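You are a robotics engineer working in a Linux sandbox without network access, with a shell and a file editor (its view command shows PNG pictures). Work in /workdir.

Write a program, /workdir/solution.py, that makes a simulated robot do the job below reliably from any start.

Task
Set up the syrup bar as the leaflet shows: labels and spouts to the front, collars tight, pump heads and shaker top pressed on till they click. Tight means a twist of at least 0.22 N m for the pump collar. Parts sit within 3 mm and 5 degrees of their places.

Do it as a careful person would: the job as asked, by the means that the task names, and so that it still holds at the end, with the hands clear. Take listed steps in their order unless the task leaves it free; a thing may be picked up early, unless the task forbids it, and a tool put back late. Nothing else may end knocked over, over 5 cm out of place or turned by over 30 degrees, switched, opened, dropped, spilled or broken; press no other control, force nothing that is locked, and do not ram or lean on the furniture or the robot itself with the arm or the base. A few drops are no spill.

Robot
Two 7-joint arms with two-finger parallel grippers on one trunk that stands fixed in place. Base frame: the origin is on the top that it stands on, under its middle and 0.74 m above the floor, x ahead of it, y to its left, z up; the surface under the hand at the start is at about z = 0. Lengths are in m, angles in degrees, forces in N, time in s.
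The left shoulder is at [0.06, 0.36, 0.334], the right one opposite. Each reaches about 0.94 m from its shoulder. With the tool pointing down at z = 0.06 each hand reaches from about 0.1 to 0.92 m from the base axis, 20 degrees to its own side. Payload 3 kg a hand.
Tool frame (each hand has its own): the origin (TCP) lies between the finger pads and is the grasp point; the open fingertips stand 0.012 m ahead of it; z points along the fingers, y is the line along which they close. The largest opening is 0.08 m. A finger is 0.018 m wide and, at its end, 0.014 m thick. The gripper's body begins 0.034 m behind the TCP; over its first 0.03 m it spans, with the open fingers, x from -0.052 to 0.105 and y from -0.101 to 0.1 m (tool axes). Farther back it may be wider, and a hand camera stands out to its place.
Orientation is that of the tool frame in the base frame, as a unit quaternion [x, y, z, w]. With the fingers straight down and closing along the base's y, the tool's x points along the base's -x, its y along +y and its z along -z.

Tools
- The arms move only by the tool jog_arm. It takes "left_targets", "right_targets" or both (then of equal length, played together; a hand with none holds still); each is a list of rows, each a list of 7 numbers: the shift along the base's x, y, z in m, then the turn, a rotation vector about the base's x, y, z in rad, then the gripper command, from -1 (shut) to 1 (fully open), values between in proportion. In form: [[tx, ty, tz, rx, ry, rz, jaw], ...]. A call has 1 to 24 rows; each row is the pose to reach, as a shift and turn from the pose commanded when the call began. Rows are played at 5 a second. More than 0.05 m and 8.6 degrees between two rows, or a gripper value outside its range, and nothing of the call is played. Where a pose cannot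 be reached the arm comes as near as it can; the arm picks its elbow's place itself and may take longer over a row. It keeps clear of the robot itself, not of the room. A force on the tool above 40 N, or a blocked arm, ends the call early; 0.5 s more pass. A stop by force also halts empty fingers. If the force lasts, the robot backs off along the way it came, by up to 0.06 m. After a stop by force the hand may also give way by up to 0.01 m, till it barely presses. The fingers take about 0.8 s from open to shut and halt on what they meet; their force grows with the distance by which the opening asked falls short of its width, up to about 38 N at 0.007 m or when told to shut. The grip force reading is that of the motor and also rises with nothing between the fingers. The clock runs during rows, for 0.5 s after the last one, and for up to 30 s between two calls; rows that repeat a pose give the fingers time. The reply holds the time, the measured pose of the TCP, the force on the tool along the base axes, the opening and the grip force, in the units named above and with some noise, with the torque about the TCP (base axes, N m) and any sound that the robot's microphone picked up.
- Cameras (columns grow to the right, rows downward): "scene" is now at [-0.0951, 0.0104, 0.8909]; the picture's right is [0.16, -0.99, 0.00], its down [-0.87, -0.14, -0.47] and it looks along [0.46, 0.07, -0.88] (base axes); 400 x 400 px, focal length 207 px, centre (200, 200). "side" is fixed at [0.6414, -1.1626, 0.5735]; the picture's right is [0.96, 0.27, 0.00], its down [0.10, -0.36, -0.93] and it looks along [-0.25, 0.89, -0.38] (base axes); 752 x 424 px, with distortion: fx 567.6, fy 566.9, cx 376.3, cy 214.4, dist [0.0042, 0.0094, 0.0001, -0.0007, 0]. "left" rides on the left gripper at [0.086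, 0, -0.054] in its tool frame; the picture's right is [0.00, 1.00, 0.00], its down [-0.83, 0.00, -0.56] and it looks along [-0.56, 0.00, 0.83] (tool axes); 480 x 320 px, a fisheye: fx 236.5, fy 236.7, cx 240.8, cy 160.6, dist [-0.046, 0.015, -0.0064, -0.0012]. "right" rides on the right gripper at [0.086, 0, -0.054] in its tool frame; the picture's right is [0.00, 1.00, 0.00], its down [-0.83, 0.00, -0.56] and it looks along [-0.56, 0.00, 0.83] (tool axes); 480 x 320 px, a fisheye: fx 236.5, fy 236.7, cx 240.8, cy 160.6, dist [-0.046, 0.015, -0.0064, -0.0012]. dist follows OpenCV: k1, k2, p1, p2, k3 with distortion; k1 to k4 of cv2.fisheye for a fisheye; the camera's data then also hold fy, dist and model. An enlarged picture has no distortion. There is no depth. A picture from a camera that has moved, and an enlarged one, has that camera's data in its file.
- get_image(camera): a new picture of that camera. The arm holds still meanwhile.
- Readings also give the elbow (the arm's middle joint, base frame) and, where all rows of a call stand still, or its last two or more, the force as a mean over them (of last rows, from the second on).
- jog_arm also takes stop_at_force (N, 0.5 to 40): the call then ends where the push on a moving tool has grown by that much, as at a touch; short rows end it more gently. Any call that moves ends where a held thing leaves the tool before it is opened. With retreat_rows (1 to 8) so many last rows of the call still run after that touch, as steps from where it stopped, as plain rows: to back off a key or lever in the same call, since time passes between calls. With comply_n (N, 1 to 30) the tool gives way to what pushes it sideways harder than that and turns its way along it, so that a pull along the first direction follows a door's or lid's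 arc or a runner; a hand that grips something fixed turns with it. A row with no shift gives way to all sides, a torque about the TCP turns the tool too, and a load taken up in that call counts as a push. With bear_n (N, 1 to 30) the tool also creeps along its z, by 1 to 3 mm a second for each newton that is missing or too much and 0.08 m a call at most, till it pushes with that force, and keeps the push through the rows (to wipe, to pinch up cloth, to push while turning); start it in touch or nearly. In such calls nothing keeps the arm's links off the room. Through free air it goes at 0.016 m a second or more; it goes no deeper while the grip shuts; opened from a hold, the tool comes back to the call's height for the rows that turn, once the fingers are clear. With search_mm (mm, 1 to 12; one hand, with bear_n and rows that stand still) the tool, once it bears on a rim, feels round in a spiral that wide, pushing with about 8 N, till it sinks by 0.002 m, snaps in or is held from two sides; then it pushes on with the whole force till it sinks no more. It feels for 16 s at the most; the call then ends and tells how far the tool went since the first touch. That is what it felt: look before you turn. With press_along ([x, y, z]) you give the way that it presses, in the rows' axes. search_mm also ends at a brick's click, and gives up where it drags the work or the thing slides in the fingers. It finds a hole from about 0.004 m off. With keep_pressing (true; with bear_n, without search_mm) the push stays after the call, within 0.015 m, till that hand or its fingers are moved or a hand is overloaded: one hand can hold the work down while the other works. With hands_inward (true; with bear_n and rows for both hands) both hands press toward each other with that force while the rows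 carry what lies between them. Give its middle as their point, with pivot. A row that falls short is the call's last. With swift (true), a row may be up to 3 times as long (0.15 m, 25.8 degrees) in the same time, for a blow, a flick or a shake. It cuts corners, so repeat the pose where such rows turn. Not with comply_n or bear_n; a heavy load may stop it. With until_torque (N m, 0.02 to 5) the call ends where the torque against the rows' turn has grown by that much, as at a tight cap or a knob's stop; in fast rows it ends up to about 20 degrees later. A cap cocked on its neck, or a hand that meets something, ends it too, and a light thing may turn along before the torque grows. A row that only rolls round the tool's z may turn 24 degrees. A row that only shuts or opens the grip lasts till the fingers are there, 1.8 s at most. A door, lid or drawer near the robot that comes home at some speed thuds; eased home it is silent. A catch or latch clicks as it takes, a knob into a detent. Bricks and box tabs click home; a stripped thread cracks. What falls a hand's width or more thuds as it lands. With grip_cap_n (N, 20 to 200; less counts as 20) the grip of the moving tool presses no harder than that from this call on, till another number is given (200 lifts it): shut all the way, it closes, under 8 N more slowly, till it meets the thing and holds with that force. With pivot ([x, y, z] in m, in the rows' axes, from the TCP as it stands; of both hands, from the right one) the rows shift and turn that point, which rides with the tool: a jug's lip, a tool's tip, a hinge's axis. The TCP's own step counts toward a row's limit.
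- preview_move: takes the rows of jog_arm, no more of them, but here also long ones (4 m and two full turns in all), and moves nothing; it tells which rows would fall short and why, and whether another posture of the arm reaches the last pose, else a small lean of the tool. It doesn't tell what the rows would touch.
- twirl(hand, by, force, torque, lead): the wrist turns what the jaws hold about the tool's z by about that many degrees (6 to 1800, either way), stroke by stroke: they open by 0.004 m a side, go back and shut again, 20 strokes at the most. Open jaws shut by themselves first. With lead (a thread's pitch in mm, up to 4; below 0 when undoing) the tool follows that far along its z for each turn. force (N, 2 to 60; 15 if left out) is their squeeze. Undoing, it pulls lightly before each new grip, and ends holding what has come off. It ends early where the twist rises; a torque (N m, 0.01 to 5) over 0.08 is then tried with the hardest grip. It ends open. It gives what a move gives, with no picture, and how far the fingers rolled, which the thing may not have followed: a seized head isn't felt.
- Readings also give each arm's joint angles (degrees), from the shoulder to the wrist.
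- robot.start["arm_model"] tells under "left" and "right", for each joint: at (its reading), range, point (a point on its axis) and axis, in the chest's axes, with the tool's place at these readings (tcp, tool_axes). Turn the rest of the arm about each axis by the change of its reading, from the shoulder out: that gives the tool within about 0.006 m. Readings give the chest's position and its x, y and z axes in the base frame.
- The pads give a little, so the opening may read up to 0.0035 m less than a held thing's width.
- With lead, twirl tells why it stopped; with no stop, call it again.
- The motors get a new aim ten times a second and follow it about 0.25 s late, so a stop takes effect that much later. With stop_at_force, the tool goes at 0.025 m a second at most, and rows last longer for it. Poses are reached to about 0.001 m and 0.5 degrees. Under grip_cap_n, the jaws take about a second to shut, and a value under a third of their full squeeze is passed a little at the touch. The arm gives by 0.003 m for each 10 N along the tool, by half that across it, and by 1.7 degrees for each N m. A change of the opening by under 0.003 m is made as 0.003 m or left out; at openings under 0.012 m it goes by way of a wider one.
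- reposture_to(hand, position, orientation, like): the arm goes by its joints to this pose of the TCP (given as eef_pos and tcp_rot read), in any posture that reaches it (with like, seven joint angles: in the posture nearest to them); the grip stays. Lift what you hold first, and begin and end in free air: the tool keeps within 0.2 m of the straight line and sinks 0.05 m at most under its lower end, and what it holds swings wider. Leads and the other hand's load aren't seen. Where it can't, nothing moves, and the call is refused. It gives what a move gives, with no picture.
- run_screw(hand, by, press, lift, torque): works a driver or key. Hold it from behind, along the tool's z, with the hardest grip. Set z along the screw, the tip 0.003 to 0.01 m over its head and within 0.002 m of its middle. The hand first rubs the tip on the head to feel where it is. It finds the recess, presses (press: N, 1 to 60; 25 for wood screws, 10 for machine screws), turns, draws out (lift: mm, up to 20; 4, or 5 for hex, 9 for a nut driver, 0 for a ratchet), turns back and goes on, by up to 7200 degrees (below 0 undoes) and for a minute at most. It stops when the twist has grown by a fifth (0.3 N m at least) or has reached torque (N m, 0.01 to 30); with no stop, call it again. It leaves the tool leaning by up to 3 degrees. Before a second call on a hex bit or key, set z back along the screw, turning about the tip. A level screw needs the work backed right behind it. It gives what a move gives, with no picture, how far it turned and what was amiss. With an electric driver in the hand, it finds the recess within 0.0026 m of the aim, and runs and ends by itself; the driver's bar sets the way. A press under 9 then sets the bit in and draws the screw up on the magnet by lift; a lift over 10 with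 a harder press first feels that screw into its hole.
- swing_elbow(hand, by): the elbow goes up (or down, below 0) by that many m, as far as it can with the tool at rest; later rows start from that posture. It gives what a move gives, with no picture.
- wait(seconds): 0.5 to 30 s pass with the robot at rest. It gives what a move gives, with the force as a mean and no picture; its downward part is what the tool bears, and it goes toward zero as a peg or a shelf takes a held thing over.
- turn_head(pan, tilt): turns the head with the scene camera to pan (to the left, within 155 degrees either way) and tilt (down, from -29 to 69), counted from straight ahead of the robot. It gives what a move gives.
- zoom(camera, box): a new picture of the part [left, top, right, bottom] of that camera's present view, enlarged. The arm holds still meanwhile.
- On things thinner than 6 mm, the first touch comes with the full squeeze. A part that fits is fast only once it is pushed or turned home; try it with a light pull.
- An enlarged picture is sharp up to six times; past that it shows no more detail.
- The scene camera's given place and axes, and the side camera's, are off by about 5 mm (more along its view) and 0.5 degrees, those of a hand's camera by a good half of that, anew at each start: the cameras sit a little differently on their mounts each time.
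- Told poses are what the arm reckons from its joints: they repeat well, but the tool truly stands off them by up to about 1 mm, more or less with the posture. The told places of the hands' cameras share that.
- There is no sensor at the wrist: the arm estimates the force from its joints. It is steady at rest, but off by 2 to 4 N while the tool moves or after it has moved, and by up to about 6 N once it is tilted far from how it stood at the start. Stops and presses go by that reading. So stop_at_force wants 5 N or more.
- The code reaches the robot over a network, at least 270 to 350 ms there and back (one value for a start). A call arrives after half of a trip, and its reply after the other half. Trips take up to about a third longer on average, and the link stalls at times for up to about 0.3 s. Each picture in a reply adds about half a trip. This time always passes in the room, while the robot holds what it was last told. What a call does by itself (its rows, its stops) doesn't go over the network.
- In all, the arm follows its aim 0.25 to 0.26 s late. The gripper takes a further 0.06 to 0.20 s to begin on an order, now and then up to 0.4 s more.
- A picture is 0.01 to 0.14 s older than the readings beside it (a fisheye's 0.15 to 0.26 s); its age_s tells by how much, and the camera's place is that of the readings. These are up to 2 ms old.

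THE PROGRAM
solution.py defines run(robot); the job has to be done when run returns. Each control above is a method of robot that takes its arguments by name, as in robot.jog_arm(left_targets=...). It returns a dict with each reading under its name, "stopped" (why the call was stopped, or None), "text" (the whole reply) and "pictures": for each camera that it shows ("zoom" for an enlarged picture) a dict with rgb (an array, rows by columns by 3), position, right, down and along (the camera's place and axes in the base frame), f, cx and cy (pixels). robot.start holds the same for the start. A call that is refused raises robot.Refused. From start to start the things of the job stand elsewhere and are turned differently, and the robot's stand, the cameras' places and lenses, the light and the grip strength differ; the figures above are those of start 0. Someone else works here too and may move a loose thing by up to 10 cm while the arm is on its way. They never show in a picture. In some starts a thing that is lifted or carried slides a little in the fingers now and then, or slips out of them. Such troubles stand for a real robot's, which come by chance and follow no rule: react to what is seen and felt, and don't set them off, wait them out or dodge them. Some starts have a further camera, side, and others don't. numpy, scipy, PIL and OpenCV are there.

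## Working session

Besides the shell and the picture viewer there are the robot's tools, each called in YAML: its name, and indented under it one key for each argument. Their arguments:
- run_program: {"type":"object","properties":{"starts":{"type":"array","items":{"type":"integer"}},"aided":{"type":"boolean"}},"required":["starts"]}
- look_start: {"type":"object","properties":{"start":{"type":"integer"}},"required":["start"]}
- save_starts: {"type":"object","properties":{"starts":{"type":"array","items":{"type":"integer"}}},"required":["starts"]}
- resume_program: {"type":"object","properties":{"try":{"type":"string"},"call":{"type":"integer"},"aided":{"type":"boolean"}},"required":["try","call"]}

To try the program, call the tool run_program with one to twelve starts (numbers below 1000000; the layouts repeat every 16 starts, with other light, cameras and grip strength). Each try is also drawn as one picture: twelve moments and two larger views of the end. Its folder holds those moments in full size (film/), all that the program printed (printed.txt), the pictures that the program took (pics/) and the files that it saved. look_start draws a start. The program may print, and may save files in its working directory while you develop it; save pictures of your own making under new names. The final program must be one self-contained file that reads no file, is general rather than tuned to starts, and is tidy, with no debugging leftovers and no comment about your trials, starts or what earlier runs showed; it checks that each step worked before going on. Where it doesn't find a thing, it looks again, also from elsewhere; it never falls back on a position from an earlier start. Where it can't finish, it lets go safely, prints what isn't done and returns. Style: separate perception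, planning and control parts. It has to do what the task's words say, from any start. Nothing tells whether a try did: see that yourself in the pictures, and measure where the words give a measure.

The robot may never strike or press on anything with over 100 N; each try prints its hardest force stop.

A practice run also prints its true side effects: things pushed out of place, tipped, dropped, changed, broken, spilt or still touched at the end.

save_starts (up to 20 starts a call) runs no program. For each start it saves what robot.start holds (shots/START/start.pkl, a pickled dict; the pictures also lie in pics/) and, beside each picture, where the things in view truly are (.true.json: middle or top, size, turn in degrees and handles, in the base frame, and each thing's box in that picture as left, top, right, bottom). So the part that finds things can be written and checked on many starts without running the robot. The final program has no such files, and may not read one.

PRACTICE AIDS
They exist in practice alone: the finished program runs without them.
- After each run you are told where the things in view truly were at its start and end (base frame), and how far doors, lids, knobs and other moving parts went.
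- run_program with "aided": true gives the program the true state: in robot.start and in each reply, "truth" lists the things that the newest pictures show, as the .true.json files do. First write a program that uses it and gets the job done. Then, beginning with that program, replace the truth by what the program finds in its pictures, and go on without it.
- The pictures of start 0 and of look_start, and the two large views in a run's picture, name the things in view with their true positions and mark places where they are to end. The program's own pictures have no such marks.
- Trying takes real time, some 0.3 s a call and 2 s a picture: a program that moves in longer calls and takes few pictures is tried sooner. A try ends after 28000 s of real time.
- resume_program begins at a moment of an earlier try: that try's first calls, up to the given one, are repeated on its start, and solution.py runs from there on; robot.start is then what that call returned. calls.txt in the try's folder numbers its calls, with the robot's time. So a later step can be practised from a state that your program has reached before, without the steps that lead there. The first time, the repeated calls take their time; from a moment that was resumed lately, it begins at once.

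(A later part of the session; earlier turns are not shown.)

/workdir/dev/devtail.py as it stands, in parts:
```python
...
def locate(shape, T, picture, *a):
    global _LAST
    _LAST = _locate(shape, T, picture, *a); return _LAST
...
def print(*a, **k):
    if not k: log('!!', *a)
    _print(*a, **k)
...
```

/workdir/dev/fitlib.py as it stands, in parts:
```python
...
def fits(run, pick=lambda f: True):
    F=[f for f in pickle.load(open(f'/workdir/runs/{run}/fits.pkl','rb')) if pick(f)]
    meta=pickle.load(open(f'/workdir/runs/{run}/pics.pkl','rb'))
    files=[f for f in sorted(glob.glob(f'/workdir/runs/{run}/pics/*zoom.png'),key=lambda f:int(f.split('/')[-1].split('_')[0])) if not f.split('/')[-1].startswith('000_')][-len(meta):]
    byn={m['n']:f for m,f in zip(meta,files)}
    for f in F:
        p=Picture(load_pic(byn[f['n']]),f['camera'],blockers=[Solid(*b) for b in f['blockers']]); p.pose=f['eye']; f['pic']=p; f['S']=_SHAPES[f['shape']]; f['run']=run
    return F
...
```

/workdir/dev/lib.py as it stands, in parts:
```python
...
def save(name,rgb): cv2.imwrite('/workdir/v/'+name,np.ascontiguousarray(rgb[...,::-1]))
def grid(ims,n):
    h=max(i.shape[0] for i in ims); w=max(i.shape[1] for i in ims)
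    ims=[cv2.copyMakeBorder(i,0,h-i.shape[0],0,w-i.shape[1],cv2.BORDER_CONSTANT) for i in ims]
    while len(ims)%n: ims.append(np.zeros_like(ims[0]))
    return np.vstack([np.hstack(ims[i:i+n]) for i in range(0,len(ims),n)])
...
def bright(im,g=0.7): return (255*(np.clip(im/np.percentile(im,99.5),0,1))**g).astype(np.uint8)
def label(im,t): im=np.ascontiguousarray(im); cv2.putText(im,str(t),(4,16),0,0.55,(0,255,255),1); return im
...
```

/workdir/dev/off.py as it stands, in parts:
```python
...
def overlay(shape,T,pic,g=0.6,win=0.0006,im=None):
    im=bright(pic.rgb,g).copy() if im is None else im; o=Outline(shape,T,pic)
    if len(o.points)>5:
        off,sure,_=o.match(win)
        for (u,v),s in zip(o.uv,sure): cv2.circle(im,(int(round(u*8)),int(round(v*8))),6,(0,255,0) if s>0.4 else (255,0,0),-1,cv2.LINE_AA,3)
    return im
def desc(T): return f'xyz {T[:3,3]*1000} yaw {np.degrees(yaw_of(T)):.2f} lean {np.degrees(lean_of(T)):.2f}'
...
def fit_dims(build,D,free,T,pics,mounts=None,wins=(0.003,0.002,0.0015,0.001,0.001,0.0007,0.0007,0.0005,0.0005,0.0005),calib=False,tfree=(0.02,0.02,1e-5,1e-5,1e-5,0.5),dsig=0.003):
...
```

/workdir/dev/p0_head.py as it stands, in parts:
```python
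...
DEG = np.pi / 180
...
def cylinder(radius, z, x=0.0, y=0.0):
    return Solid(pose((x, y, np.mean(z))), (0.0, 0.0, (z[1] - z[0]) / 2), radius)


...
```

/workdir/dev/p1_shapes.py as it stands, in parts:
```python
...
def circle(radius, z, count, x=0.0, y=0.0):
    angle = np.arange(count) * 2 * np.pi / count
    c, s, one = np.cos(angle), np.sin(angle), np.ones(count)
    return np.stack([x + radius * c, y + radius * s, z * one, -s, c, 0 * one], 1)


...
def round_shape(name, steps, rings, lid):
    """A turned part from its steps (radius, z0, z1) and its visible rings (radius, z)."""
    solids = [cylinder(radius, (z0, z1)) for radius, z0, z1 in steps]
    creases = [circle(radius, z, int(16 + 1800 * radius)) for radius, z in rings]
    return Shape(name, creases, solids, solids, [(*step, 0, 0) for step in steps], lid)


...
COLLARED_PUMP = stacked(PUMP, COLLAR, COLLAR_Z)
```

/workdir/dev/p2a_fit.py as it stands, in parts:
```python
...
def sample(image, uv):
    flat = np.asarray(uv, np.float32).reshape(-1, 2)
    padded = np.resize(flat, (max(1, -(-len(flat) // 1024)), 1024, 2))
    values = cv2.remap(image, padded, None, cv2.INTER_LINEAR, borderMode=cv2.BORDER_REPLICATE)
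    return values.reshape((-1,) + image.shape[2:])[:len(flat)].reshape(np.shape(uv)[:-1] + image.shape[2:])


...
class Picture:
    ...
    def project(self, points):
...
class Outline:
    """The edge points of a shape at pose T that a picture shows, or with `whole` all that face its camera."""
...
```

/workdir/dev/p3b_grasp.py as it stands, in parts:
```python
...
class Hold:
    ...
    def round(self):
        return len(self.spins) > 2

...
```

```bash
cd /workdir; cat v/k1.txt v/k2.txt | grep -vE "^(13|2|7) " | cut -c1-400; R=1 Q=1 dev/lg 025_start0 33 50 | grep -v "^ *File\|^    " | head -20; grep -n "CHECKP\|^==" runs/025_start13/log.txt | tail -2; dev/lg 025_start13 150 200 | tail -32
```

```text
1 cpu 211 {'rep': 112, 'jog': 251, 'deg': 4362} |dr l:1.7 |ca r/15:2.2 |ch r:1.7 |ra r:1.1 |mi r/-15:1.1 |pu r:1.8 |pu r:1.7 |pu r:1.7 |pu r/-15:1.3 |co r:2.3 |co l/-15:3.3 by l:2.1 (26s) |co l/27S:3.5 by l:2.4 |co r/-45:2.0 by r:2.2 |he r:2.1 |he r:2.1 |he r/-30:2.4 (35s) |he r:4.4 |sp r/15:1.5 |sh l/27:2.3 by l:2.5 (61s)
0 cpu 155 {'rep': 106, 'jog': 231, 'deg': 4486} |dr r:1.4 |ca l:1.3 |ch r:1.3 |ra l/-15:2.7 |mi r/15:1.7 |pu r:1.6 |pu r:1.7 |pu r:1.7 |pu r:1.7 |co l:2.0 |co l:2.0 |co l/27S:2.0 by l:2.2 (18s) |co l/27:3.6 by l:2.2 (18s) |he r:2.2 |he r/15:1.9 |he r/-15:2.1 |he r/-15:4.7 |sp l/-30:1.7 |sh l/27:2.2
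6 cpu 128 {'rep': 97, 'jog': 218, 'deg': 4373} |dr r/-15:1.4 |ca r:1.1 |ch l:1.1 |ra l:1.0 |mi l:1.1 |pu l/15:1.6 (18s) |pu r/-15:1.4 (18s) |pu r:1.7 |pu r:1.6 |co l:5.8 |co l:6.6 |co l:6.5 |co r/-45:1.9 by r:2.4 |he r:2.1 |he r:2.9 |he l/-15:1.8 |he l/27:2.3 |sp l/27:2.5 |sh l/15:2.3
10 cpu 240 {'rep': 101, 'jog': 229, 'deg': 4803} |dr r:1.5 |ca l:1.2 |ch r/15:1.7 |ra l/-30:2.8 |mi l:2.1 |pu l:2.1 |pu l/15:1.5 |pu l/15:1.6 |pu r:2.1 (35s) |co l:2.0 |co l:1.9 |co l:3.2 |co l/27S:2.8 by l:1.9 (41s) |he r/15:2.9 (29s) |he r:2.8 |he l:2.2 |he l/-45:3.2 by l:2.6 (23s) |sp l/-30:1.7 |sh l/15:1.9
5 cpu 165 {'rep': 107, 'jog': 231, 'deg': 4678} |dr l/-15:1.4 |ca l:1.4 |ch l:2.2 |ra l:1.1 |mi l:2.0 |pu r:1.9 (16s) |pu r:1.8 (17s) |pu r:1.8 |pu r:1.8 |co l:2.1 |co r:4.2 |co l/27:1.8 by l:2.4 (18s) |co r/-45:2.3 by r:2.2 (19s) |he r:2.2 |he r/15:2.0 |he l/-15:1.9 |he r/-45:3.1 |sp r/-30:4.4 |sh r/-30:1.8
 calibrated scene 0.66 ERR [-1. 0.3 0. ] yaw -0.3 tilt 0.0/0
 #35 found rack [484. -332. 0.] 
 #35 found cake batter flask [605. 294. 0.] ERR [-0.2 0.1 -0.5] yaw 0.2 tilt 0.0/0
 #35 found chocolate flask [335. 306. 0.] ERR [0.3 1.5 -0.5] yaw -1.2 tilt 0.0/0
 #35 found raspberry flask [313. 543. 0.] ERR [0.3 2.2 -0.5] yaw -0.9 tilt 0.0/0
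 #35 found mint flask [101. 203. 0.] ERR [-0.3 2.4 -0.5] yaw -0.7 tilt 0.0/0
 #35 found sprinkle shaker [418. 444. 0.] ERR [0.2 0.9 0. ] yaw -0.0 tilt 0.0/0
 #35 found drip trough [321. 51. 0.] ERR [-2.3 1.8 0. ] yaw -0.2 tilt 0.0/0
 #35 found pump collar [207. -177. 0.] ERR [-1.2 0.8 -0.5] yaw -0.0 tilt 0.0/0
 #35 found pump collar [177. -299. 0.] ERR [-2.1 0.4 -0.5] yaw -0.0 tilt 0.0/0
 #35 found pump collar [257. -303. 0.] ERR [-1.3 -0.3 -0.5] yaw 0.0 tilt 0.0/0
 #35 found pump head [370. -394. 0.] ERR [-1.8 -0. -0.5] yaw 2.3 tilt 0.0/0
 #35 found pump head [355. -197. 0.] ERR [-2.3 -0.1 -0.5] yaw -2.3 tilt 0.0/0
 #35 found pump head [241. 226. 0.] 
 #35 found pump head [169. 243. 0.] 
 #35 found shaker top [119. -40. 0.] 
#36 rep l p [0.468 -0.2919 0.2852] F [-0.7 -0.8 -0.2] w 0.08 0.0 q [57.0 39.0 0.7 70.4 2.0 62.4 -17.2] dq 1 
#37 reposture_to {} REFUSED it found no way there; nothing moved left [0.231 -0.398 0.204] [62.5 55.2 27.0 56.8 -23.0 72.6 -34.0]
#37 reposture_to {} REFUSED it found no way there; nothing moved left [0.231 -0.398 0.204] [62.5 55.2 27.0 56.8 -23.0 72.6 -34.0]
#37 reposture_to {} REFUSED it found no way there; nothing moved left [0.231 -0.398 0.204] [62.5 55.2 27.0 56.8 -23.0 72.6 -34.0]
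272:== pump of the cake batter flask
273:CHECKPOINT 174  cpu 61 real 226
#172 jog l d=[0. 0. 0.] j=0.25 n=1 p [0.4096 -0.2212 0.1453] F [-0.3 -1.2 -1.4] w 0.0499 0.0 
#173 jog l d=[-0.2 -0.3 70.2] j=0.25 n=4 p [0.4091 -0.2207 0.215] F [0.8 0.4 0.0] w 0.0499 0.0 
 #174 measure mint flask 0.6 199 moved [0.1 0.8 -0. ] -0.2 ERR [0.4 -0.3 -0.5] yaw 0.2 tilt 0.0/0
 done mint flask [(mint syrup [0.409 -0.22 0.084] -90.0 0)]
== pump of the cake batter flask
CHECKPOINT 174 cpu 61 real 226
#177 jog r d=[0. 0. 0.] j=-0.25 n=1 p [0.4567 -0.418 0.2067] F [-2.2 -0.3 0.5] w 0.0298 0.1 
 #178 measure pump 0.71 173 moved [0.3 4. 0.2] -0.0 ERR [0.9 0.8 0.2] yaw 0.0 tilt 0.0/0
#179 jog r d=[-4.8 3.9 -19.3] j=-0.25 n=2 p [0.4514 -0.4136 0.1875] F [-3.4 0.4 0.6] w 0.0298 0.1 
#180 jog {F10} r d=[-12.9 -0.4 -48.3] j=-0.25 n=3 p [0.4392 -0.4139 0.1396] F [-1.8 1.5 0.2] w 0.0298 0.1 
 #181 measure pump 0.78 296 moved [0.5 -0.1 0.1] -0.2 ERR [1.4 0.7 0.1] yaw 0.0 tilt 0.0/0
#182 jog r d=[0. 0. 0.] j=-1.00 n=1 p [0.4391 -0.4141 0.1395] F [-2.0 1.9 0.6] w 0.0112 35.8 
#183 jog r d=[0. 0. 140.] j=-1.00 n=10 p [0.4386 -0.4142 0.2791] F [-2.5 0.3 -0.6] w 0.0109 35.9 
 #186 in hand 0.45 289 [0.5 -0. -0.1] [-0.2 0.4 -1.1] ERR [0.3 0.7 13.8] yaw 0.0 tilt 0.8/0 | before ERR [1.1 1.2 13.6] yaw -0.0 tilt 0.2/0
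 #186 measure cake batter flask 0.66 153 moved [0.1 1.9 0. ] -0.9 ERR [0.1 1.2 -0.5] yaw -0.3 tilt 0.0/0
#187 jog r d=[0.3 2.3 -0.2] r0.6 j=-1.00 n=1 p [0.4077 0.0081 0.3133] F [-3.1 -2.7 -1.3] w 0.0109 35.7 
#188 jog {F8} r d=[0. 0. -97.] j=-1.00 n=5 p [0.4081 0.0089 0.2167] F [-2.0 -1.8 -0.9] w 0.0109 36.1 
 #189 in hand 0.44 196 [1.6 0.3 7.6] [0. -6.9 0.4] ERR [1.6 3.6 6.7] yaw -0.0 tilt 7.1/1 | before ERR [0.2 0.7 13.3] yaw -0.0 tilt 0.3/1
 #189 measure cake batter flask 0.63 195 moved [0.5 0.7 0.1] -0.1 ERR [0.5 1.9 -0.4] yaw -0.4 tilt 0.0/0
#190 jog r d=[2.8 4.3 6.5] r6.9 j=-1.00 n=1 p [0.4104 0.0131 0.2231] F [-1.1 -1.5 -1.1] w 0.0109 36.0 
#191 jog {F8} r d=[0. 0. -17.] j=-1.00 n=1 p [0.4109 0.0125 0.2056] F [-2.5 -0.5 -0.7] w 0.0109 35.9 
#192 jog r d=[-0.1 0.3 0.2] j=-1.00 n=1 p [0.4112 0.0136 0.2061] F [-2.4 -0.7 -0.3] w 0.0109 35.8 
#193 jog r d=[-0.3 -0.4 -0.1] j=-1.00 n=1 p [0.4102 0.0127 0.2062] F [-1.9 -0.4 0.1] w 0.0109 35.6 
#194 jog r d=[0.3 0.2 -0.2] j=-1.00 n=1 p [0.4107 0.0131 0.2059] F [-2.2 -0.8 -0.1] w 0.0109 35.8 
#195 jog {F7} r d=[0. 0. -38.2] j=-1.00 n=20 p [0.4109 0.0131 0.1833] F [-3.1 -2.9 0.3] w 0.0109 35.8 stopped in row 15: FORCE
#196 jog {F11} r d=[0. 0. -18.] j=-1.00 n=9 p [0.4112 0.0132 0.1833] F [-3.4 -2.5 0.7] w 0.0109 36.0 stopped in row 4: FORCE
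!! pump of the cake batter flask: the pump of the cake batter flask does not go in
#197 jog r d=[-0.5 -0.2 136.6] j=-1.00 n=7 p [0.4105 0.0126 0.3203] F [-1.6 -2.0 -1.1] w 0.0109 36.3 
 #198 in hand 0.77 281 [-4.4 0.1 3.9] [-0. 4.5 -0.1] ERR [-0.6 0.5 2.8] yaw -0.0 tilt 4.6/5 | before ERR [0.5 2.3 7.4] yaw 0.0 tilt 0.3/5
 #198 measure cake batter flask 0.59 153 moved [-0.4 -0.7 0. ] 0.4 ERR [0.2 1.3 -0.5] yaw 0.0 tilt 0.0/0
#199 jog r d=[-1.8 -3.4 5. ] r4.5 j=-1.00 n=1 p [0.409 0.0092 0.3247] F [0.0 -1.8 -1.9] w 0.0109 35.6 
#200 jog {F8} r d=[0. 0. -97.] j=-1.00 n=5 p [0.4081 0.0093 0.2278] F [-2.9 -0.8 0.1] w 0.0109 35.5 
```

```bash
cd /workdir; grep -E "in hand" runs/025_start2/log.txt | sed 's/  */ /g' | cut -c1-190 | tail -22 | head -12; dev/lg 025_start2 40 56 | head -22; echo; dev/lg 025_start0 37 50 | head -8
```

```text
 #213 in hand 0.64 288 [-1.6 0.8 0. ] [-0. 0.1 -0.6] ERR [ 0.3 -0. -0.4] yaw -0.0 tilt 0.1/0 | before ERR [-1.1 -1. 0. ] yaw -0.0 tilt 0.2/0
 #216 in hand 0.52 289 [ 0.7 -0.2 0.1] [0. 0. 0.1] ERR [-0.3 -0.2 0. ] yaw 0.0 tilt 0.2/0 | before ERR [ 0.4 0. -0. ] yaw -0.0 tilt 0.1/0
 #239 in hand 0.62 301 [0.1 0.9 0.1] [-0.1 0.1 0. ] ERR [-0.4 0.5 -0.1] yaw 0.0 tilt 0.5/0 | before ERR [-0.2 -0.4 0. ] yaw -0.0 tilt 0.4/0
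 #242 in hand 0.62 303 [-0.6 0.1 0.1] [-0.3 -0. 0. ] ERR [-0.2 0.3 0.2] yaw 0.0 tilt 0.1/0 | before ERR [-0.8 -0. 0.2] yaw 0.0 tilt 0.2/0
 #260 in hand 0.77 299 [-0.9 0.4 -0.2] [-0.3 0.1 0. ] ERR [ 0.5 -0.3 -0.1] yaw 0.0 tilt 0.3/0 | before ERR [-0.4 -0.5 -0.3] yaw 0.0 tilt 0.2/0
 #263 in hand 0.55 301 [ 0. -0.6 -0. ] [-0.1 0.2 0. ] ERR [-0.2 -0.5 -0.3] yaw -0.0 tilt 0.4/0 | before ERR [ 0.2 -0.2 -0.3] yaw 0.0 tilt 0.2/0
 #281 in hand 0.39 306 [ 0. 0.6 -0. ] [-0.1 -0.1 0.6] ERR [-0.3 -0.5 11.7] yaw -0.0 tilt 0.4/0 | before ERR [-0.4 -1.4 11.7] yaw 0.0 tilt 0.1/0
 #284 in hand 0.32 306 [ 0.3 -0.1 -0. ] [ 0.1 0. -0.7] ERR [-1.8 0.6 11.8] yaw 0.0 tilt 0.3/0 | before ERR [-1.4 1. 11.9] yaw -0.0 tilt 0.1/0
 #291 in hand 0.4 307 [ 0.1 0. -0. ] [-0.1 0.1 0.3] ERR [-1.2 0.6 13.3] yaw 0.0 tilt 0.2/0 | before ERR [-1. 0.5 13.2] yaw -0.0 tilt 0.1/0
 #294 in hand 0.31 294 [ 0.6 -0.3 -0. ] [-0.2 0.1 0.8] ERR [-1.5 0.6 12.3] yaw 0.0 tilt 0.4/0 | before ERR [-0.8 0.5 12.5] yaw -0.0 tilt 0.1/0
 #304 in hand 0.37 287 [ 0.1 -0. 0. ] [ 0. -0.1 -0. ] ERR [-2. 0.1 12.6] yaw 0.0 tilt 0.1/0 | before ERR [-2. 0.1 12.7] yaw -0.0 tilt 0.1/0
 #307 in hand 0.33 286 [-0.2 -0.1 -0.2] [-0.1 0.1 0.4] ERR [-2.1 -0.2 12.1] yaw 0.0 tilt 0.4/0 | before ERR [-2.1 -0.3 11.8] yaw 0.0 tilt 0.2/0
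 #44 found chocolate flask [216. 637. 0.] ERR [-2. -1.3 -0.5] yaw 4.2 tilt 0.0/0
 #44 found pump head [162. 405. 0.] 
== drip trough
CHECKPOINT 44 cpu 35 real 102
area [[-0.02 0.7840000000000005] [-0.85 0.8120000000000016]]
 stand [397.6 146.64 -0.01] -90 ERR [0.6 -0.4 -0. ] yaw 0.3 tilt 0.0/0
 leaflet [554.94 115.48 0.03] -84 
 rack [483.43 -230.81 0. ] 80 
 pump [470.22 -307.69 6. ] 80 ERR [0.2 -0.7 -0. ] yaw 0.0 tilt 0.0/0
 pump [479.02 -256.44 6. ] 80 ERR [0. -1.4 -0. ] yaw 0.0 tilt 0.0/0
 pump [487.83 -205.19 6. ] 80 ERR [0.8 -1.2 -0. ] yaw 0.0 tilt 0.0/0
 pump [496.64 -153.94 6. ] 80 ERR [0.6 -0.9 -0. ] yaw 0.0 tilt 0.0/0
 cake batter flask [551.27 500.83 0. ] 56 {3: 0.0} ERR [1.3 0.8 -0.5] yaw -0.2 tilt 0.0/0
 raspberry flask [458.23 557.02 0. ] 43 {3: 0.05} ERR [1.2 1. -0.5] yaw -0.5 tilt 0.0/0
 mint flask [385.46 416.96 0. ] 37 {3: 0.04} ERR [1.5 -0. -0.5] yaw 0.3 tilt 0.0/0
 sprinkle shaker [341.97 580.64 0. ] 0 ERR [7. 6.6 0. ] yaw -0.0 tilt 0.0/0
 drip trough [231.72 184.38 0. ] 96 ERR [0.7 0.4 0. ] yaw -0.5 tilt 0.0/0
 pump collar [260.53 -160.77 0. ] 0 ERR [0.5 -0.8 -0.5] yaw 0.0 tilt 0.0/0
 pump collar [198.55 -12.47 0. ] 0 ERR [0.6 -0.5 -0.5] yaw 0.0 tilt 0.0/0
 pump collar [273.63 -267.09 0. ] 0 
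 pump collar [185.7 -144.25 0. ] 0 ERR [0.7 -1.3 -0.5] yaw -0.0 tilt 0.0/0
 pump head [369.05 -177.03 0. ] -9 ERR [-0.3 -1.3 -0.5] yaw -2.3 tilt 0.0/0

#37 reposture_to {} REFUSED it found no way there; nothing moved left [0.231 -0.398 0.204] [62.5 55.2 27.0 56.8 -23.0 72.6 -34.0]
#37 reposture_to {} REFUSED it found no way there; nothing moved left [0.231 -0.398 0.204] [62.5 55.2 27.0 56.8 -23.0 72.6 -34.0]
#37 reposture_to {} REFUSED it found no way there; nothing moved left [0.231 -0.398 0.204] [62.5 55.2 27.0 56.8 -23.0 72.6 -34.0]
#37 jog l d=[-124.3 -67.5 -49.4] r24.9 j=1.00 n=8 p [0.3448 -0.3587 0.2362] F [-0.2 0.2 -1.2] w 0.08 0.0 
#38 jog l d=[-113. -39.6 -32. ] r21.8 j=1.00 n=7 p [0.2392 -0.3952 0.2064] F [-1.6 0.1 -0.9] w 0.08 0.0 left hand out of reach approached as far as the arm can: row 7 (row 7: the arm would meet the other arm; short by 0.009 m and 
Traceback (most recent call last):
 File "solution.py" line 2136 in run
 try: (globals().get(experiment) or _run)(SPY)
```

```bash
cd /workdir; grep -E "in hand|^==|!!|done" runs/025_start3/log.txt | sed 's/  */ /g' | cut -c1-170 | grep -A200 "collar of the cake" | grep -v "done collar" | head -50
```

```text
== collar of the cake batter flask
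!! collar of the cake batter flask: there is no way to get there
 #310 in hand 0.79 105 [-0.4 -0.1 -0.2] [-0. 0. 0.] | before 
== collar of the chocolate flask
 #333 in hand 0.86 87 [-1.1 1.1 -0.7] [-0. 3.9 -0.6] ERR [-0.7 0.7 -0.1] yaw 0.0 tilt 4.0/3 | before ERR [0.4 0.1 0.1] yaw 0.0 tilt 0.1/3
 #355 in hand 0.85 105 [ 0.7 0.1 -0.7] [ 0.1 0. -0. ] ERR [ 0.1 -0.6 0.5] yaw 0.0 tilt 0.3/0 | before ERR [ 0.1 -1.3 -0.2] yaw -0.0 tilt 0.3/0
== collar of the raspberry flask
 #380 in hand 0.86 84 [-0.3 0.7 -0.9] [-0. 0.1 -0.1] ERR [-1. 0.7 -0.4] yaw -0.0 tilt 0.2/0 | before ERR [-0.3 -0.1 -0.8] yaw -0.0 tilt 0.1/0
 #400 in hand 0.85 103 [ 0.1 0.6 -0.8] [-0.2 0.2 -0. ] ERR [ 0.5 -0.6 0.3] yaw 0.0 tilt 0.2/0 | before ERR [-0.1 -0.7 -0.5] yaw -0.0 tilt 0.1/0
== collar of the mint flask
 #431 in hand 0.68 78 [ 0.5 1.1 -1.5] [-0. -2.8 -1. ] ERR [-0.6 0.3 0.9] yaw 0.0 tilt 2.7/0 | before ERR [ 0.6 -0.9 -0.5] yaw 0.0 tilt 0.3/0
 #449 in hand 0.8 96 [-0. 1. 0.5] [ 0.1 0.3 -0. ] ERR [-1. 0.9 -0.2] yaw -0.0 tilt 0.4/0 | before ERR [-0.1 0.4 0.3] yaw 0.0 tilt 0.2/0
== head of the cake batter flask
 #474 in hand 0.64 129 [ 1. -0.2 0.3] [ 0.3 0.1 -0.4] ERR [-0. 3.6 0.9] yaw 8.7 tilt 0.2/0 | before ERR [1. 3.6 1. ] yaw 8.3 tilt 0.3/0
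 done head of the cake batter flask [('cake batter', [0.367, -0.306, 0.084], 91.0, 0), ('pump', [0.368, -0.306, 0.113], -90.0, 0), ('pump head', [0.388, -0.309, 0.191], 8
== head of the chocolate flask
 #499 in hand 0.55 152 [ 0.1 -0.2 -0.1] [-0.1 -0.3 -1.2] | before 
 done head of the chocolate flask [('chocolate s', [0.366, -0.229, 0.084], 91.0, 0), ('pump', [0.367, -0.229, 0.113], -59.0, 0), ('pump collar', [0.366, -0.23, 0.147], 5.
== head of the raspberry flask
 #519 in hand 0.75 136 [0.7 0. 0. ] [-0. 0. -0.3] | before 
 done head of the raspberry flask [('raspberry s', [0.367, -0.154, 0.084], 90.0, 0), ('pump', [0.367, -0.153, 0.113], -60.0, 0), ('pump collar', [0.367, -0.154, 0.147], 1
== head of the mint flask
 #551 in hand 0.61 154 [-0.9 2. 0.8] [0. 0.3 1.1] ERR [-0.2 -3.4 -0.8] yaw -10.0 tilt 0.3/0 | before ERR [ 1.9 -4.4 -0.3] yaw -9.0 tilt 0.1/0
 #571 in hand 0.52 163 [-2.9 0.7 3.1] [ -0.1 2.6 -10.5] ERR [ 2.6 0.8 -2.9] yaw -0.3 tilt 2.9/1 | before ERR [ 0.2 -3.6 1.1] yaw -10.8 tilt 0.2/1
 done head of the mint flask [('mint syrup ', [0.367, -0.079, 0.084], 90.0, 0), ('pump', [0.366, -0.078, 0.113], -30.0, 0), ('pump head', [0.387, -0.078, 0.191], 90.0, 1)
== sprinkle shaker
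 #589 in hand 0.4 228 [-1.1 -1.2 0.2] [ 0. -0.4 -0.4] ERR [ 0.3 -0.5 1.8] yaw -0.0 tilt 0.5/0 | before ERR [ 2. -0.1 1.4] yaw -0.0 tilt 0.1/0
 done sprinkle shaker [('sprinkle sh', [0.365, -0.002, 0.05], 68.0, 0)]
== shaker top
 #614 in hand 0.65 228 [-2.5 -0.4 3.5] [-0. 5.8 0.4] | before 
!! shaker top: the shaker top does not go in
 #620 in hand 0.58 227 [ 0.3 -0.7 0.3] [0. 0.3 0. ] | before 
!! not seen shaker top
 done shaker top [('sprinkle sh', [0.365, -0.003, 0.05], 67.0, 0)]
```

```bash
cd /workdir; export OMP_NUM_THREADS=1 OPENBLAS_NUM_THREADS=1; cat dev/fitlib.py; dev/lg 025_start3 603 671 | cut -c1-200
```

```text
exec(open('/workdir/dev/offjob.py').read())
sys.path.insert(0,'/workdir/dev'); from lib import *
_src=open('/workdir/dev/off.py').read(); exec(_src[_src.index('def overlay'):])
CEN = {'stand': (0, 0, .022), 'drip trough': (0, 0, .01), 'pump': (0, 0, .078), 'pump collar': (0, 0, .0085), 'pump head': (0, -.0205, .0105), 'sprinkle shaker': (0, 0, .034), 'shaker top': (0, 0, .008)}
def fits(run, pick=lambda f: True):
    F=[f for f in pickle.load(open(f'/workdir/runs/{run}/fits.pkl','rb')) if pick(f)]
    meta=pickle.load(open(f'/workdir/runs/{run}/pics.pkl','rb'))
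    files=[f for f in sorted(glob.glob(f'/workdir/runs/{run}/pics/*zoom.png'),key=lambda f:int(f.split('/')[-1].split('_')[0])) if not f.split('/')[-1].startswith('000_')][-len(meta):]
    byn={m['n']:f for m,f in zip(meta,files)}
    for f in F:
        p=Picture(load_pic(byn[f['n']]),f['camera'],blockers=[Solid(*b) for b in f['blockers']]); p.pose=f['eye']; f['pic']=p; f['S']=_SHAPES[f['shape']]; f['run']=run
    return F
def err(f,T):
    t=f['truth']
    return (apply(T,CEN.get(f['shape'],(0,0,.0675)))-t['centre'])*1000 if t else np.full(3,np.nan)
#604 jog l d=[0. 0. 0.] j=0.60 n=1 p [0.2148 -0.2865 0.0793] F [-1.1 -1.6 0.7] w 0.0639 0.1 
 #605 measure shaker top 0.58 298 moved [-0.9 -3.4 0.3] 0.1 
#606 jog l d=[-5.6 -11.2 -17.8] j=0.60 n=2 p [0.2098 -0.2975 0.0613] F [-0.6 -1.3 -0.7] w 0.0639 0.0 
#607 jog {F10} l d=[-11.7 -19.5 -44.6] j=0.60 n=3 p [0.1973 -0.3179 0.0167] F [0.3 -1.1 -1.1] w 0.0639 0.2 
 #608 measure shaker top 0.45 235 moved [-0.3 -0. -0.1] 6.6 
#609 jog l d=[0. 0. 0.] j=-1.00 n=1 p [0.1975 -0.3178 0.0163] F [0.4 -1.5 -0.1] w 0.0449 38.8 
#610 jog l d=[0. 0. 40.] j=-1.00 n=3 p [0.1978 -0.3173 0.056] F [0.6 -0.7 -1.6] w 0.0449 38.9 
 #614 in hand 0.65 228 [-2.5 -0.4 3.5] [-0. 5.8 0.4] | before 
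 #614 measure sprinkle shaker 0.46 263 moved [-0.1 -0.1 0.1] -0.0 ERR [-0.4 -1.4 0.1] yaw 0.0 tilt 0.0/0
#615 jog l d=[2.6 2.8 1.6] r5.8 j=-1.00 n=1 p [0.3665 -0.0005 0.138] F [-2.1 0.0 -0.5] w 0.0449 38.5 
#616 jog {F8} l d=[0. 0. -33.] j=-1.00 n=2 p [0.367 -0.0008 0.1046] F [-0.7 0.1 -1.1] w 0.0449 38.9 
#617 jog {F7} l d=[0. 0. -24.] j=-1.00 n=13 p [0.3667 -0.0007 0.0989] F [-1.5 -0.1 -0.3] w 0.0449 39.4 stopped in row 6: FORCE
#618 jog {F11} l d=[0. 0. -20.7] j=-1.00 n=11 p [0.3668 -0.0009 0.0982] F [-0.7 -1.8 -0.9] w 0.0449 39.0 stopped in row 4: FORCE
!! shaker top: the shaker top does not go in
#619 jog l d=[0.4 0.2 39.6] j=-1.00 n=2 p [0.3674 -0.0006 0.1378] F [0.4 -1.2 -1.7] w 0.0449 39.1 
 #620 in hand 0.58 227 [0.3 -0.7 0.3] [0. 0.3 0. ] | before 
 #620 measure sprinkle shaker 0.48 263 moved [0.3 -0.2 0.1] -0.1 ERR [-0.1 -1.5 0.1] yaw 0.0 tilt 0.0/0
#621 jog l d=[0.8 -0.6 0.4] j=-1.00 n=1 p [0.3688 -0.0007 0.139] F [-1.4 -1.1 -0.5] w 0.0449 38.9 
#622 jog {F8} l d=[0. 0. -33.] j=-1.00 n=2 p [0.368 -0.0008 0.1057] F [-1.4 -1.2 -1.0] w 0.0449 39.0 
#623 jog l d=[-0. -0.3 -0.3] j=-1.00 n=1 p [0.368 -0.0018 0.1053] F [-0.6 -0.4 -0.7] w 0.0449 38.6 
#624 jog l d=[-0. 0.3 -0.1] j=-1.00 n=1 p [0.3683 -0.0008 0.1054] F [-0.4 -1.2 0.1] w 0.0449 38.6 
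#625 jog l d=[-0.2 -0.3 -0.1] j=-1.00 n=1 p [0.368 -0.0014 0.1052] F [-2.1 -0.4 -0.4] w 0.0449 38.6 
#626 jog {F7} l d=[0. 0. -24.2] j=-1.00 n=13 p [0.3685 -0.0013 0.0995] F [-2.2 -0.5 -0.2] w 0.0449 38.8 stopped in row 5: FORCE
#627 jog {F11} l d=[0. 0. -20.9] j=-1.00 n=11 p [0.3685 -0.0011 0.0993] F [0.2 0.7 -0.3] w 0.0449 38.5 stopped in row 4: FORCE
#628 jog {bear_n: 12 search_mm: 4} l d=[0. 0. 0.] j=-1.00 n=3 p [0.3654 -0.0032 0.0932] F [-0.3 -2.3 3.2] w 0.0449 38.3 the left tool went since the first touch: [-0.0034 -0.0019 -0.006] | stopped in 
#629 jog l d=[0. 0. 3.6] j=-1.00 n=1 p [0.365 -0.0028 0.0961] F [-0.9 -0.7 -1.4] w 0.0449 38.6 
#630 jog {F22} l d=[0. 0. -24.1] j=-1.00 n=13 p [0.3655 -0.0033 0.0908] F [-0.1 -0.1 1.5] w 0.0449 38.9 heard: snap | stopped in row 8: FORCE
#631 jog l d=[0. 0. 0.] j=0.60 n=1 p [0.3653 -0.0033 0.0899] F [-0.8 0.2 -0.1] w 0.0639 0.0 
#632 jog l d=[21.9 29.8 58.4] j=0.60 n=4 p [0.3866 0.0277 0.149] F [-1.6 -1.7 -0.6] w 0.0639 0.1 
 #633 measure shaker top 0.26 293 moved [-0.7 -1.4 0. ] -5.3 
!! not seen shaker top
 done shaker top [(sprinkle sh [0.365 -0.003 0.05] 67.0 0)]
REAL 926 cpu 192
```

```bash
cd /workdir; export OMP_NUM_THREADS=1 OPENBLAS_NUM_THREADS=1; sed -n '/def overlay/,$p' dev/off.py; cat > dev/ov.py <<'E'
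# ov.py RUN:n[:kind] ... overlays of logged fits (green = fit, red = before)
exec(open('/workdir/dev/fitlib.py').read())
ims=[]
for a in sys.argv[1:]:
    run,n,*k=a.split(':')
    f=fits(run,lambda f:f['n']==int(n) and (not k or f['kind']==k[0]))[0]; p=f['pic']; S=f['S']
    if f.get('looks'): S=COLLARED_PUMP
    uv=Outline(S,f['fit'],p,True).uv; lo,hi=uv.min(0),uv.max(0); c=(lo+hi)/2; r=max((hi-lo).max()*.62,60); k=250/r
    M=np.array([[k,0,250-k*c[0]],[0,k,250-k*c[1]]]); im=cv2.warpAffine(bright(p.rgb),M,(500,500),flags=cv2.INTER_CUBIC)
    for T,col in ((f['T'],(255,0,0)),(f['fit'],(0,255,0))):
        for u in Outline(S,T,p).uv: cv2.circle(im,tuple(((u*k+M[:,2])*4).astype(int)),3,col,-1,shift=2)
    ims.append(label(im,a[4:]+' %.2f'%f['support']))
save('a.png',grid(ims,3))
E
python3 dev/ov.py 025_start3:474 025_start3:551 025_start3:571 025_start3:608 025_start3:614 025_start3:633
```

```text
def overlay(shape,T,pic,g=0.6,win=0.0006,im=None):
    im=bright(pic.rgb,g).copy() if im is None else im; o=Outline(shape,T,pic)
    if len(o.points)>5:
        off,sure,_=o.match(win)
        for (u,v),s in zip(o.uv,sure): cv2.circle(im,(int(round(u*8)),int(round(v*8))),6,(0,255,0) if s>0.4 else (255,0,0),-1,cv2.LINE_AA,3)
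    return im
def desc(T): return f'xyz {T[:3,3]*1000} yaw {np.degrees(yaw_of(T)):.2f} lean {np.degrees(lean_of(T)):.2f}'
def edge_report(shape,items,win=0.001,names=None):
    """per edge: best offsets (horizontal normal/radial, z) in mm"""
    acc={}
    for T,pic in items:
        eye=apply(inverse(T),pic.eye); rows=shape.edges(eye); ids=np.concatenate([[i if i<len(shape.creases) else -1-int(round(np.hypot(*r[0,:2])*1e4))]*len(r) for i,r in enumerate(rows)])
        o=Outline(shape,T,pic)
        if len(o.points)<6: continue
        off,sure,d=o.match(win); d=d@T[:3,:3]
        vert=np.abs(o.local[:,5])>0.9
        n=np.where(vert[:,None],unit(o.local[:,:3]*[1,1,0]),np.cross(o.local[:,3:],UP))
        for k in np.unique(ids[o.index]):
            m=ids[o.index]==k; acc.setdefault(k,[]).append(np.c_[(d*n).sum(1)[m],d[m,2],off[m],sure[m]])
    out={}
    for k,v in sorted(acc.items()):
        v=np.vstack(v); w=v[:,3]; x=np.zeros(2)
        for _ in range(6):
            ww=w/(1+((v[:,2]-v[:,:2]@x)/0.0002)**2); x=np.linalg.solve(v[:,:2].T@(v[:,:2]*ww[:,None])+0.05*np.eye(2),v[:,:2].T@(ww*v[:,2]))
        r=v[:,2]-v[:,:2]@x
        out[k]=(x*1000,w.mean(),np.median(np.abs(r[w>0.2]))*1000 if (w>.2).any() else 9,len(v))
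    return out
def fit_dims(build,D,free,T,pics,mounts=None,wins=(0.003,0.002,0.0015,0.001,0.001,0.0007,0.0007,0.0005,0.0005,0.0005),calib=False,tfree=(0.02,0.02,1e-5,1e-5,1e-5,0.5),dsig=0.003):
    D=dict(D); D0=dict(D); n=len(free); cams=list(HANDS); st=np.zeros(6+12)
    if mounts:
        for i,c in enumerate(cams): st[6+6*i:12+6*i]=np.r_[mounts[c][:3,3],Rotation.from_matrix(mounts[c][:3,:3]).as_rotvec()]
    for win in wins:
        sh=build(D); sp=np.r_[tfree,([.003]*3+[.006]*3)*2 if calib else [1e-7]*12,[dsig]*n]
        N=np.diag(sp**-2.); g=np.zeros(18+n); g[18:]=-np.array([D[k]-D0[k] for k in free])/dsig**2; TT=T@twist(st[:6]); S=[]
        alts=[build({**D,k:D[k]+1e-7}) for k in free]
        for p in pics:
            k=6+6*cams.index(p.camera); p.pose=p.told@twist(st[k:k+6]); o=Outline(sh,TT,p); eye=apply(inverse(TT),p.eye)
            if len(o.points)<6: continue
            off,sure,d=o.match(win); J=np.zeros((len(off),18+n)); J[:,:6]=levers(o.points,d,TT); J[:,k:k+6]=-levers(o.points,d,p.pose)
            base=np.vstack(sh.edges(eye))
            for j,a in enumerate(alts):
                e=np.vstack(a.edges(eye))
                if len(e)==len(base): J[:,18+j]=(((e-base)[o.index,:3]/1e-7)@TT[:3,:3].T*d).sum(1)
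            w=sure/(0.6*win)**2; N+=J.T@(J*w[:,None]); g+=J.T@(w*off); S.append(sure.mean())
        x=np.linalg.solve(N,g); st+=x[:18]
        for j,k in enumerate(free): D[k]+=x[18+j]
    sd=np.sqrt(np.diag(np.linalg.inv(N)))[18:]
    print(' '.join(f'{k}={D[k]*1000:.2f}({s*1000:.2f})' for k,s in zip(free,sd)),'support',np.array(S))
    return D,T@twist(st[:6]),{c:twist(st[6+6*i:12+6*i]) for i,c in enumerate(cams)}
```

View /workdir/v/a.png

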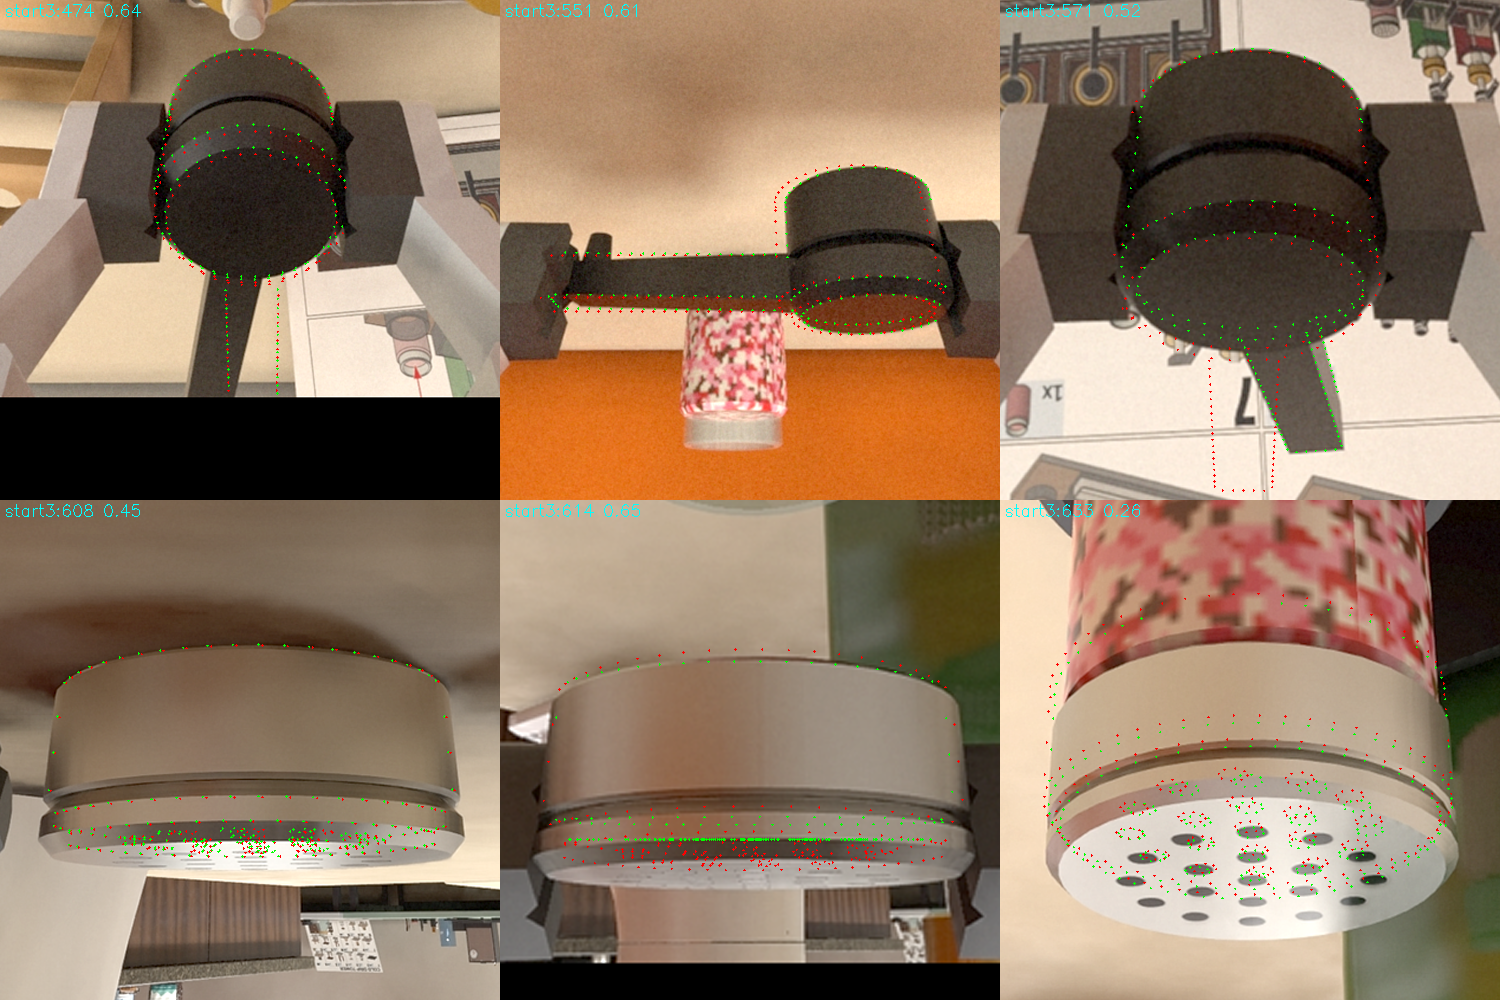

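```bash
cd /workdir; export OMP_NUM_THREADS=1 OPENBLAS_NUM_THREADS=1; cat > dev/t27.py <<'E'
exec(open('/workdir/dev/fitlib.py').read())
# radial-height profile pictures: resample the picture on the plane through the axis that faces the camera (silhouette) 
F=fits('025_start3',lambda f:f['n'] in (605,608,633) or (f['shape']=='pump head' and f['kind']=='rest'))
ims=[]
def unwrap(f,T,R,zs):
    p=f['pic']; d=p.eye-T[:3,3]; a0=np.arctan2(d[1],d[0]); ang=a0+np.linspace(-1.3,1.3,300)
    P=np.stack([R*np.cos(ang)[None]+0*zs[:,None],R*np.sin(ang)[None]+0*zs[:,None],zs[:,None]+0*ang[None]],-1)+T[:3,3]
    im=sample(bright(p.rgb,.5).astype(np.float32),p.project(P)).astype(np.uint8)
    for z in np.arange(0,.026,.002): y=int(np.argmin(np.abs(zs-z))); im[y,:12]=(0,255,0); cv2.putText(im,'%d'%round(z*1000),(14,y+4),0,.35,(0,255,0))
    return label(im,f['n'])
zs=np.arange(.026,-.003,-.00007)
for f in F:
    if f['shape']=='shaker top': ims.append(unwrap(f,f['fit'],.0232,zs))
H=[f for f in F if f['shape']=='pump head' and f['fit'][2,3]<.01]
for f in H[:2]: ims.append(unwrap(f,f['fit'],.014,zs))
save('a.png',grid(ims,5))
E
python3 dev/t27.py
```

```text
(no output)
```

View /workdir/v/a.png

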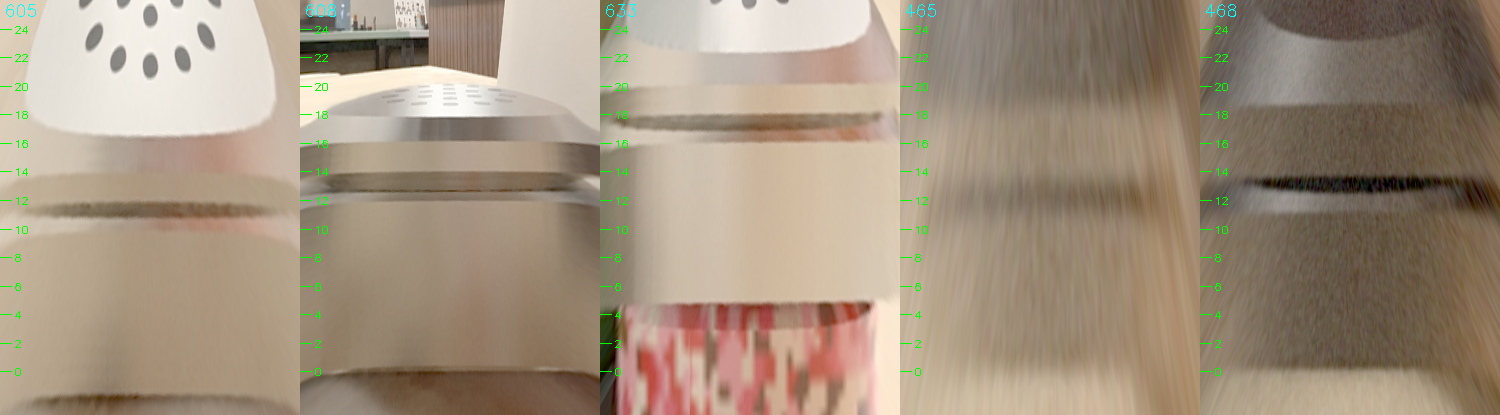

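```bash
cd /workdir; export OMP_NUM_THREADS=1 OPENBLAS_NUM_THREADS=1; cat > dev/t28.py <<'E'
exec(open('/workdir/dev/fitlib.py').read())
F=fits('025_start3',lambda f:f['n'] in (605,608))
def build(D):
    body = round_shape("shaker top", [(D['r'], 0.0, D['z3'])], [(D['r0'], 0.0), (D['r'], D['z1']), (D['r'], D['z2']),(D['r'], D['z3']), (D['r4'], D['z4'])], 0.018)
    dots = [circle(0.0015, D['z4'], 8, *middle[:2]) for radius, count in ((0, 1), (D['d1'], 6), (D['d2'], 12)) for middle in circle(radius, 0, count)]
    body.opaque=[cylinder(.023,(0,.016)),cylinder(.021,(.016,.0178))]
    return replace(body, creases=body.creases + dots, symmetry=np.pi / 3)
D=dict(r=.0232,r0=.0232,z1=.012,z2=.014,z3=.0161,z4=.018,r4=.0215,d1=.00687,d2=.01371)
pics=[f['pic'] for f in F]
for p in pics: p.told=p.pose
T=locate(build(D),F[1]['fit'],pics[0],.004,30*DEG).pose
D,T,_=fit_dims(build,D,list(D),T,pics,wins=(.001,.0007,.0007,.0005,.0005,.0004,.0004),dsig=.001)
print(desc(T)); save('a.png',grid([overlay(build(D),T,p) for p in pics],2))
E
python3 dev/t28.py
```

```text
r=23.15(0.04) r0=22.23(0.24) z1=12.85(0.05) z2=14.78(0.05) z3=16.89(0.05) z4=18.37(0.03) r4=21.46(0.06) d1=6.82(0.08) d2=13.60(0.05) support [0.765 0.735]
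xyz [ 199.26  -314.876   -0.484] yaw -0.86 lean 0.01
```

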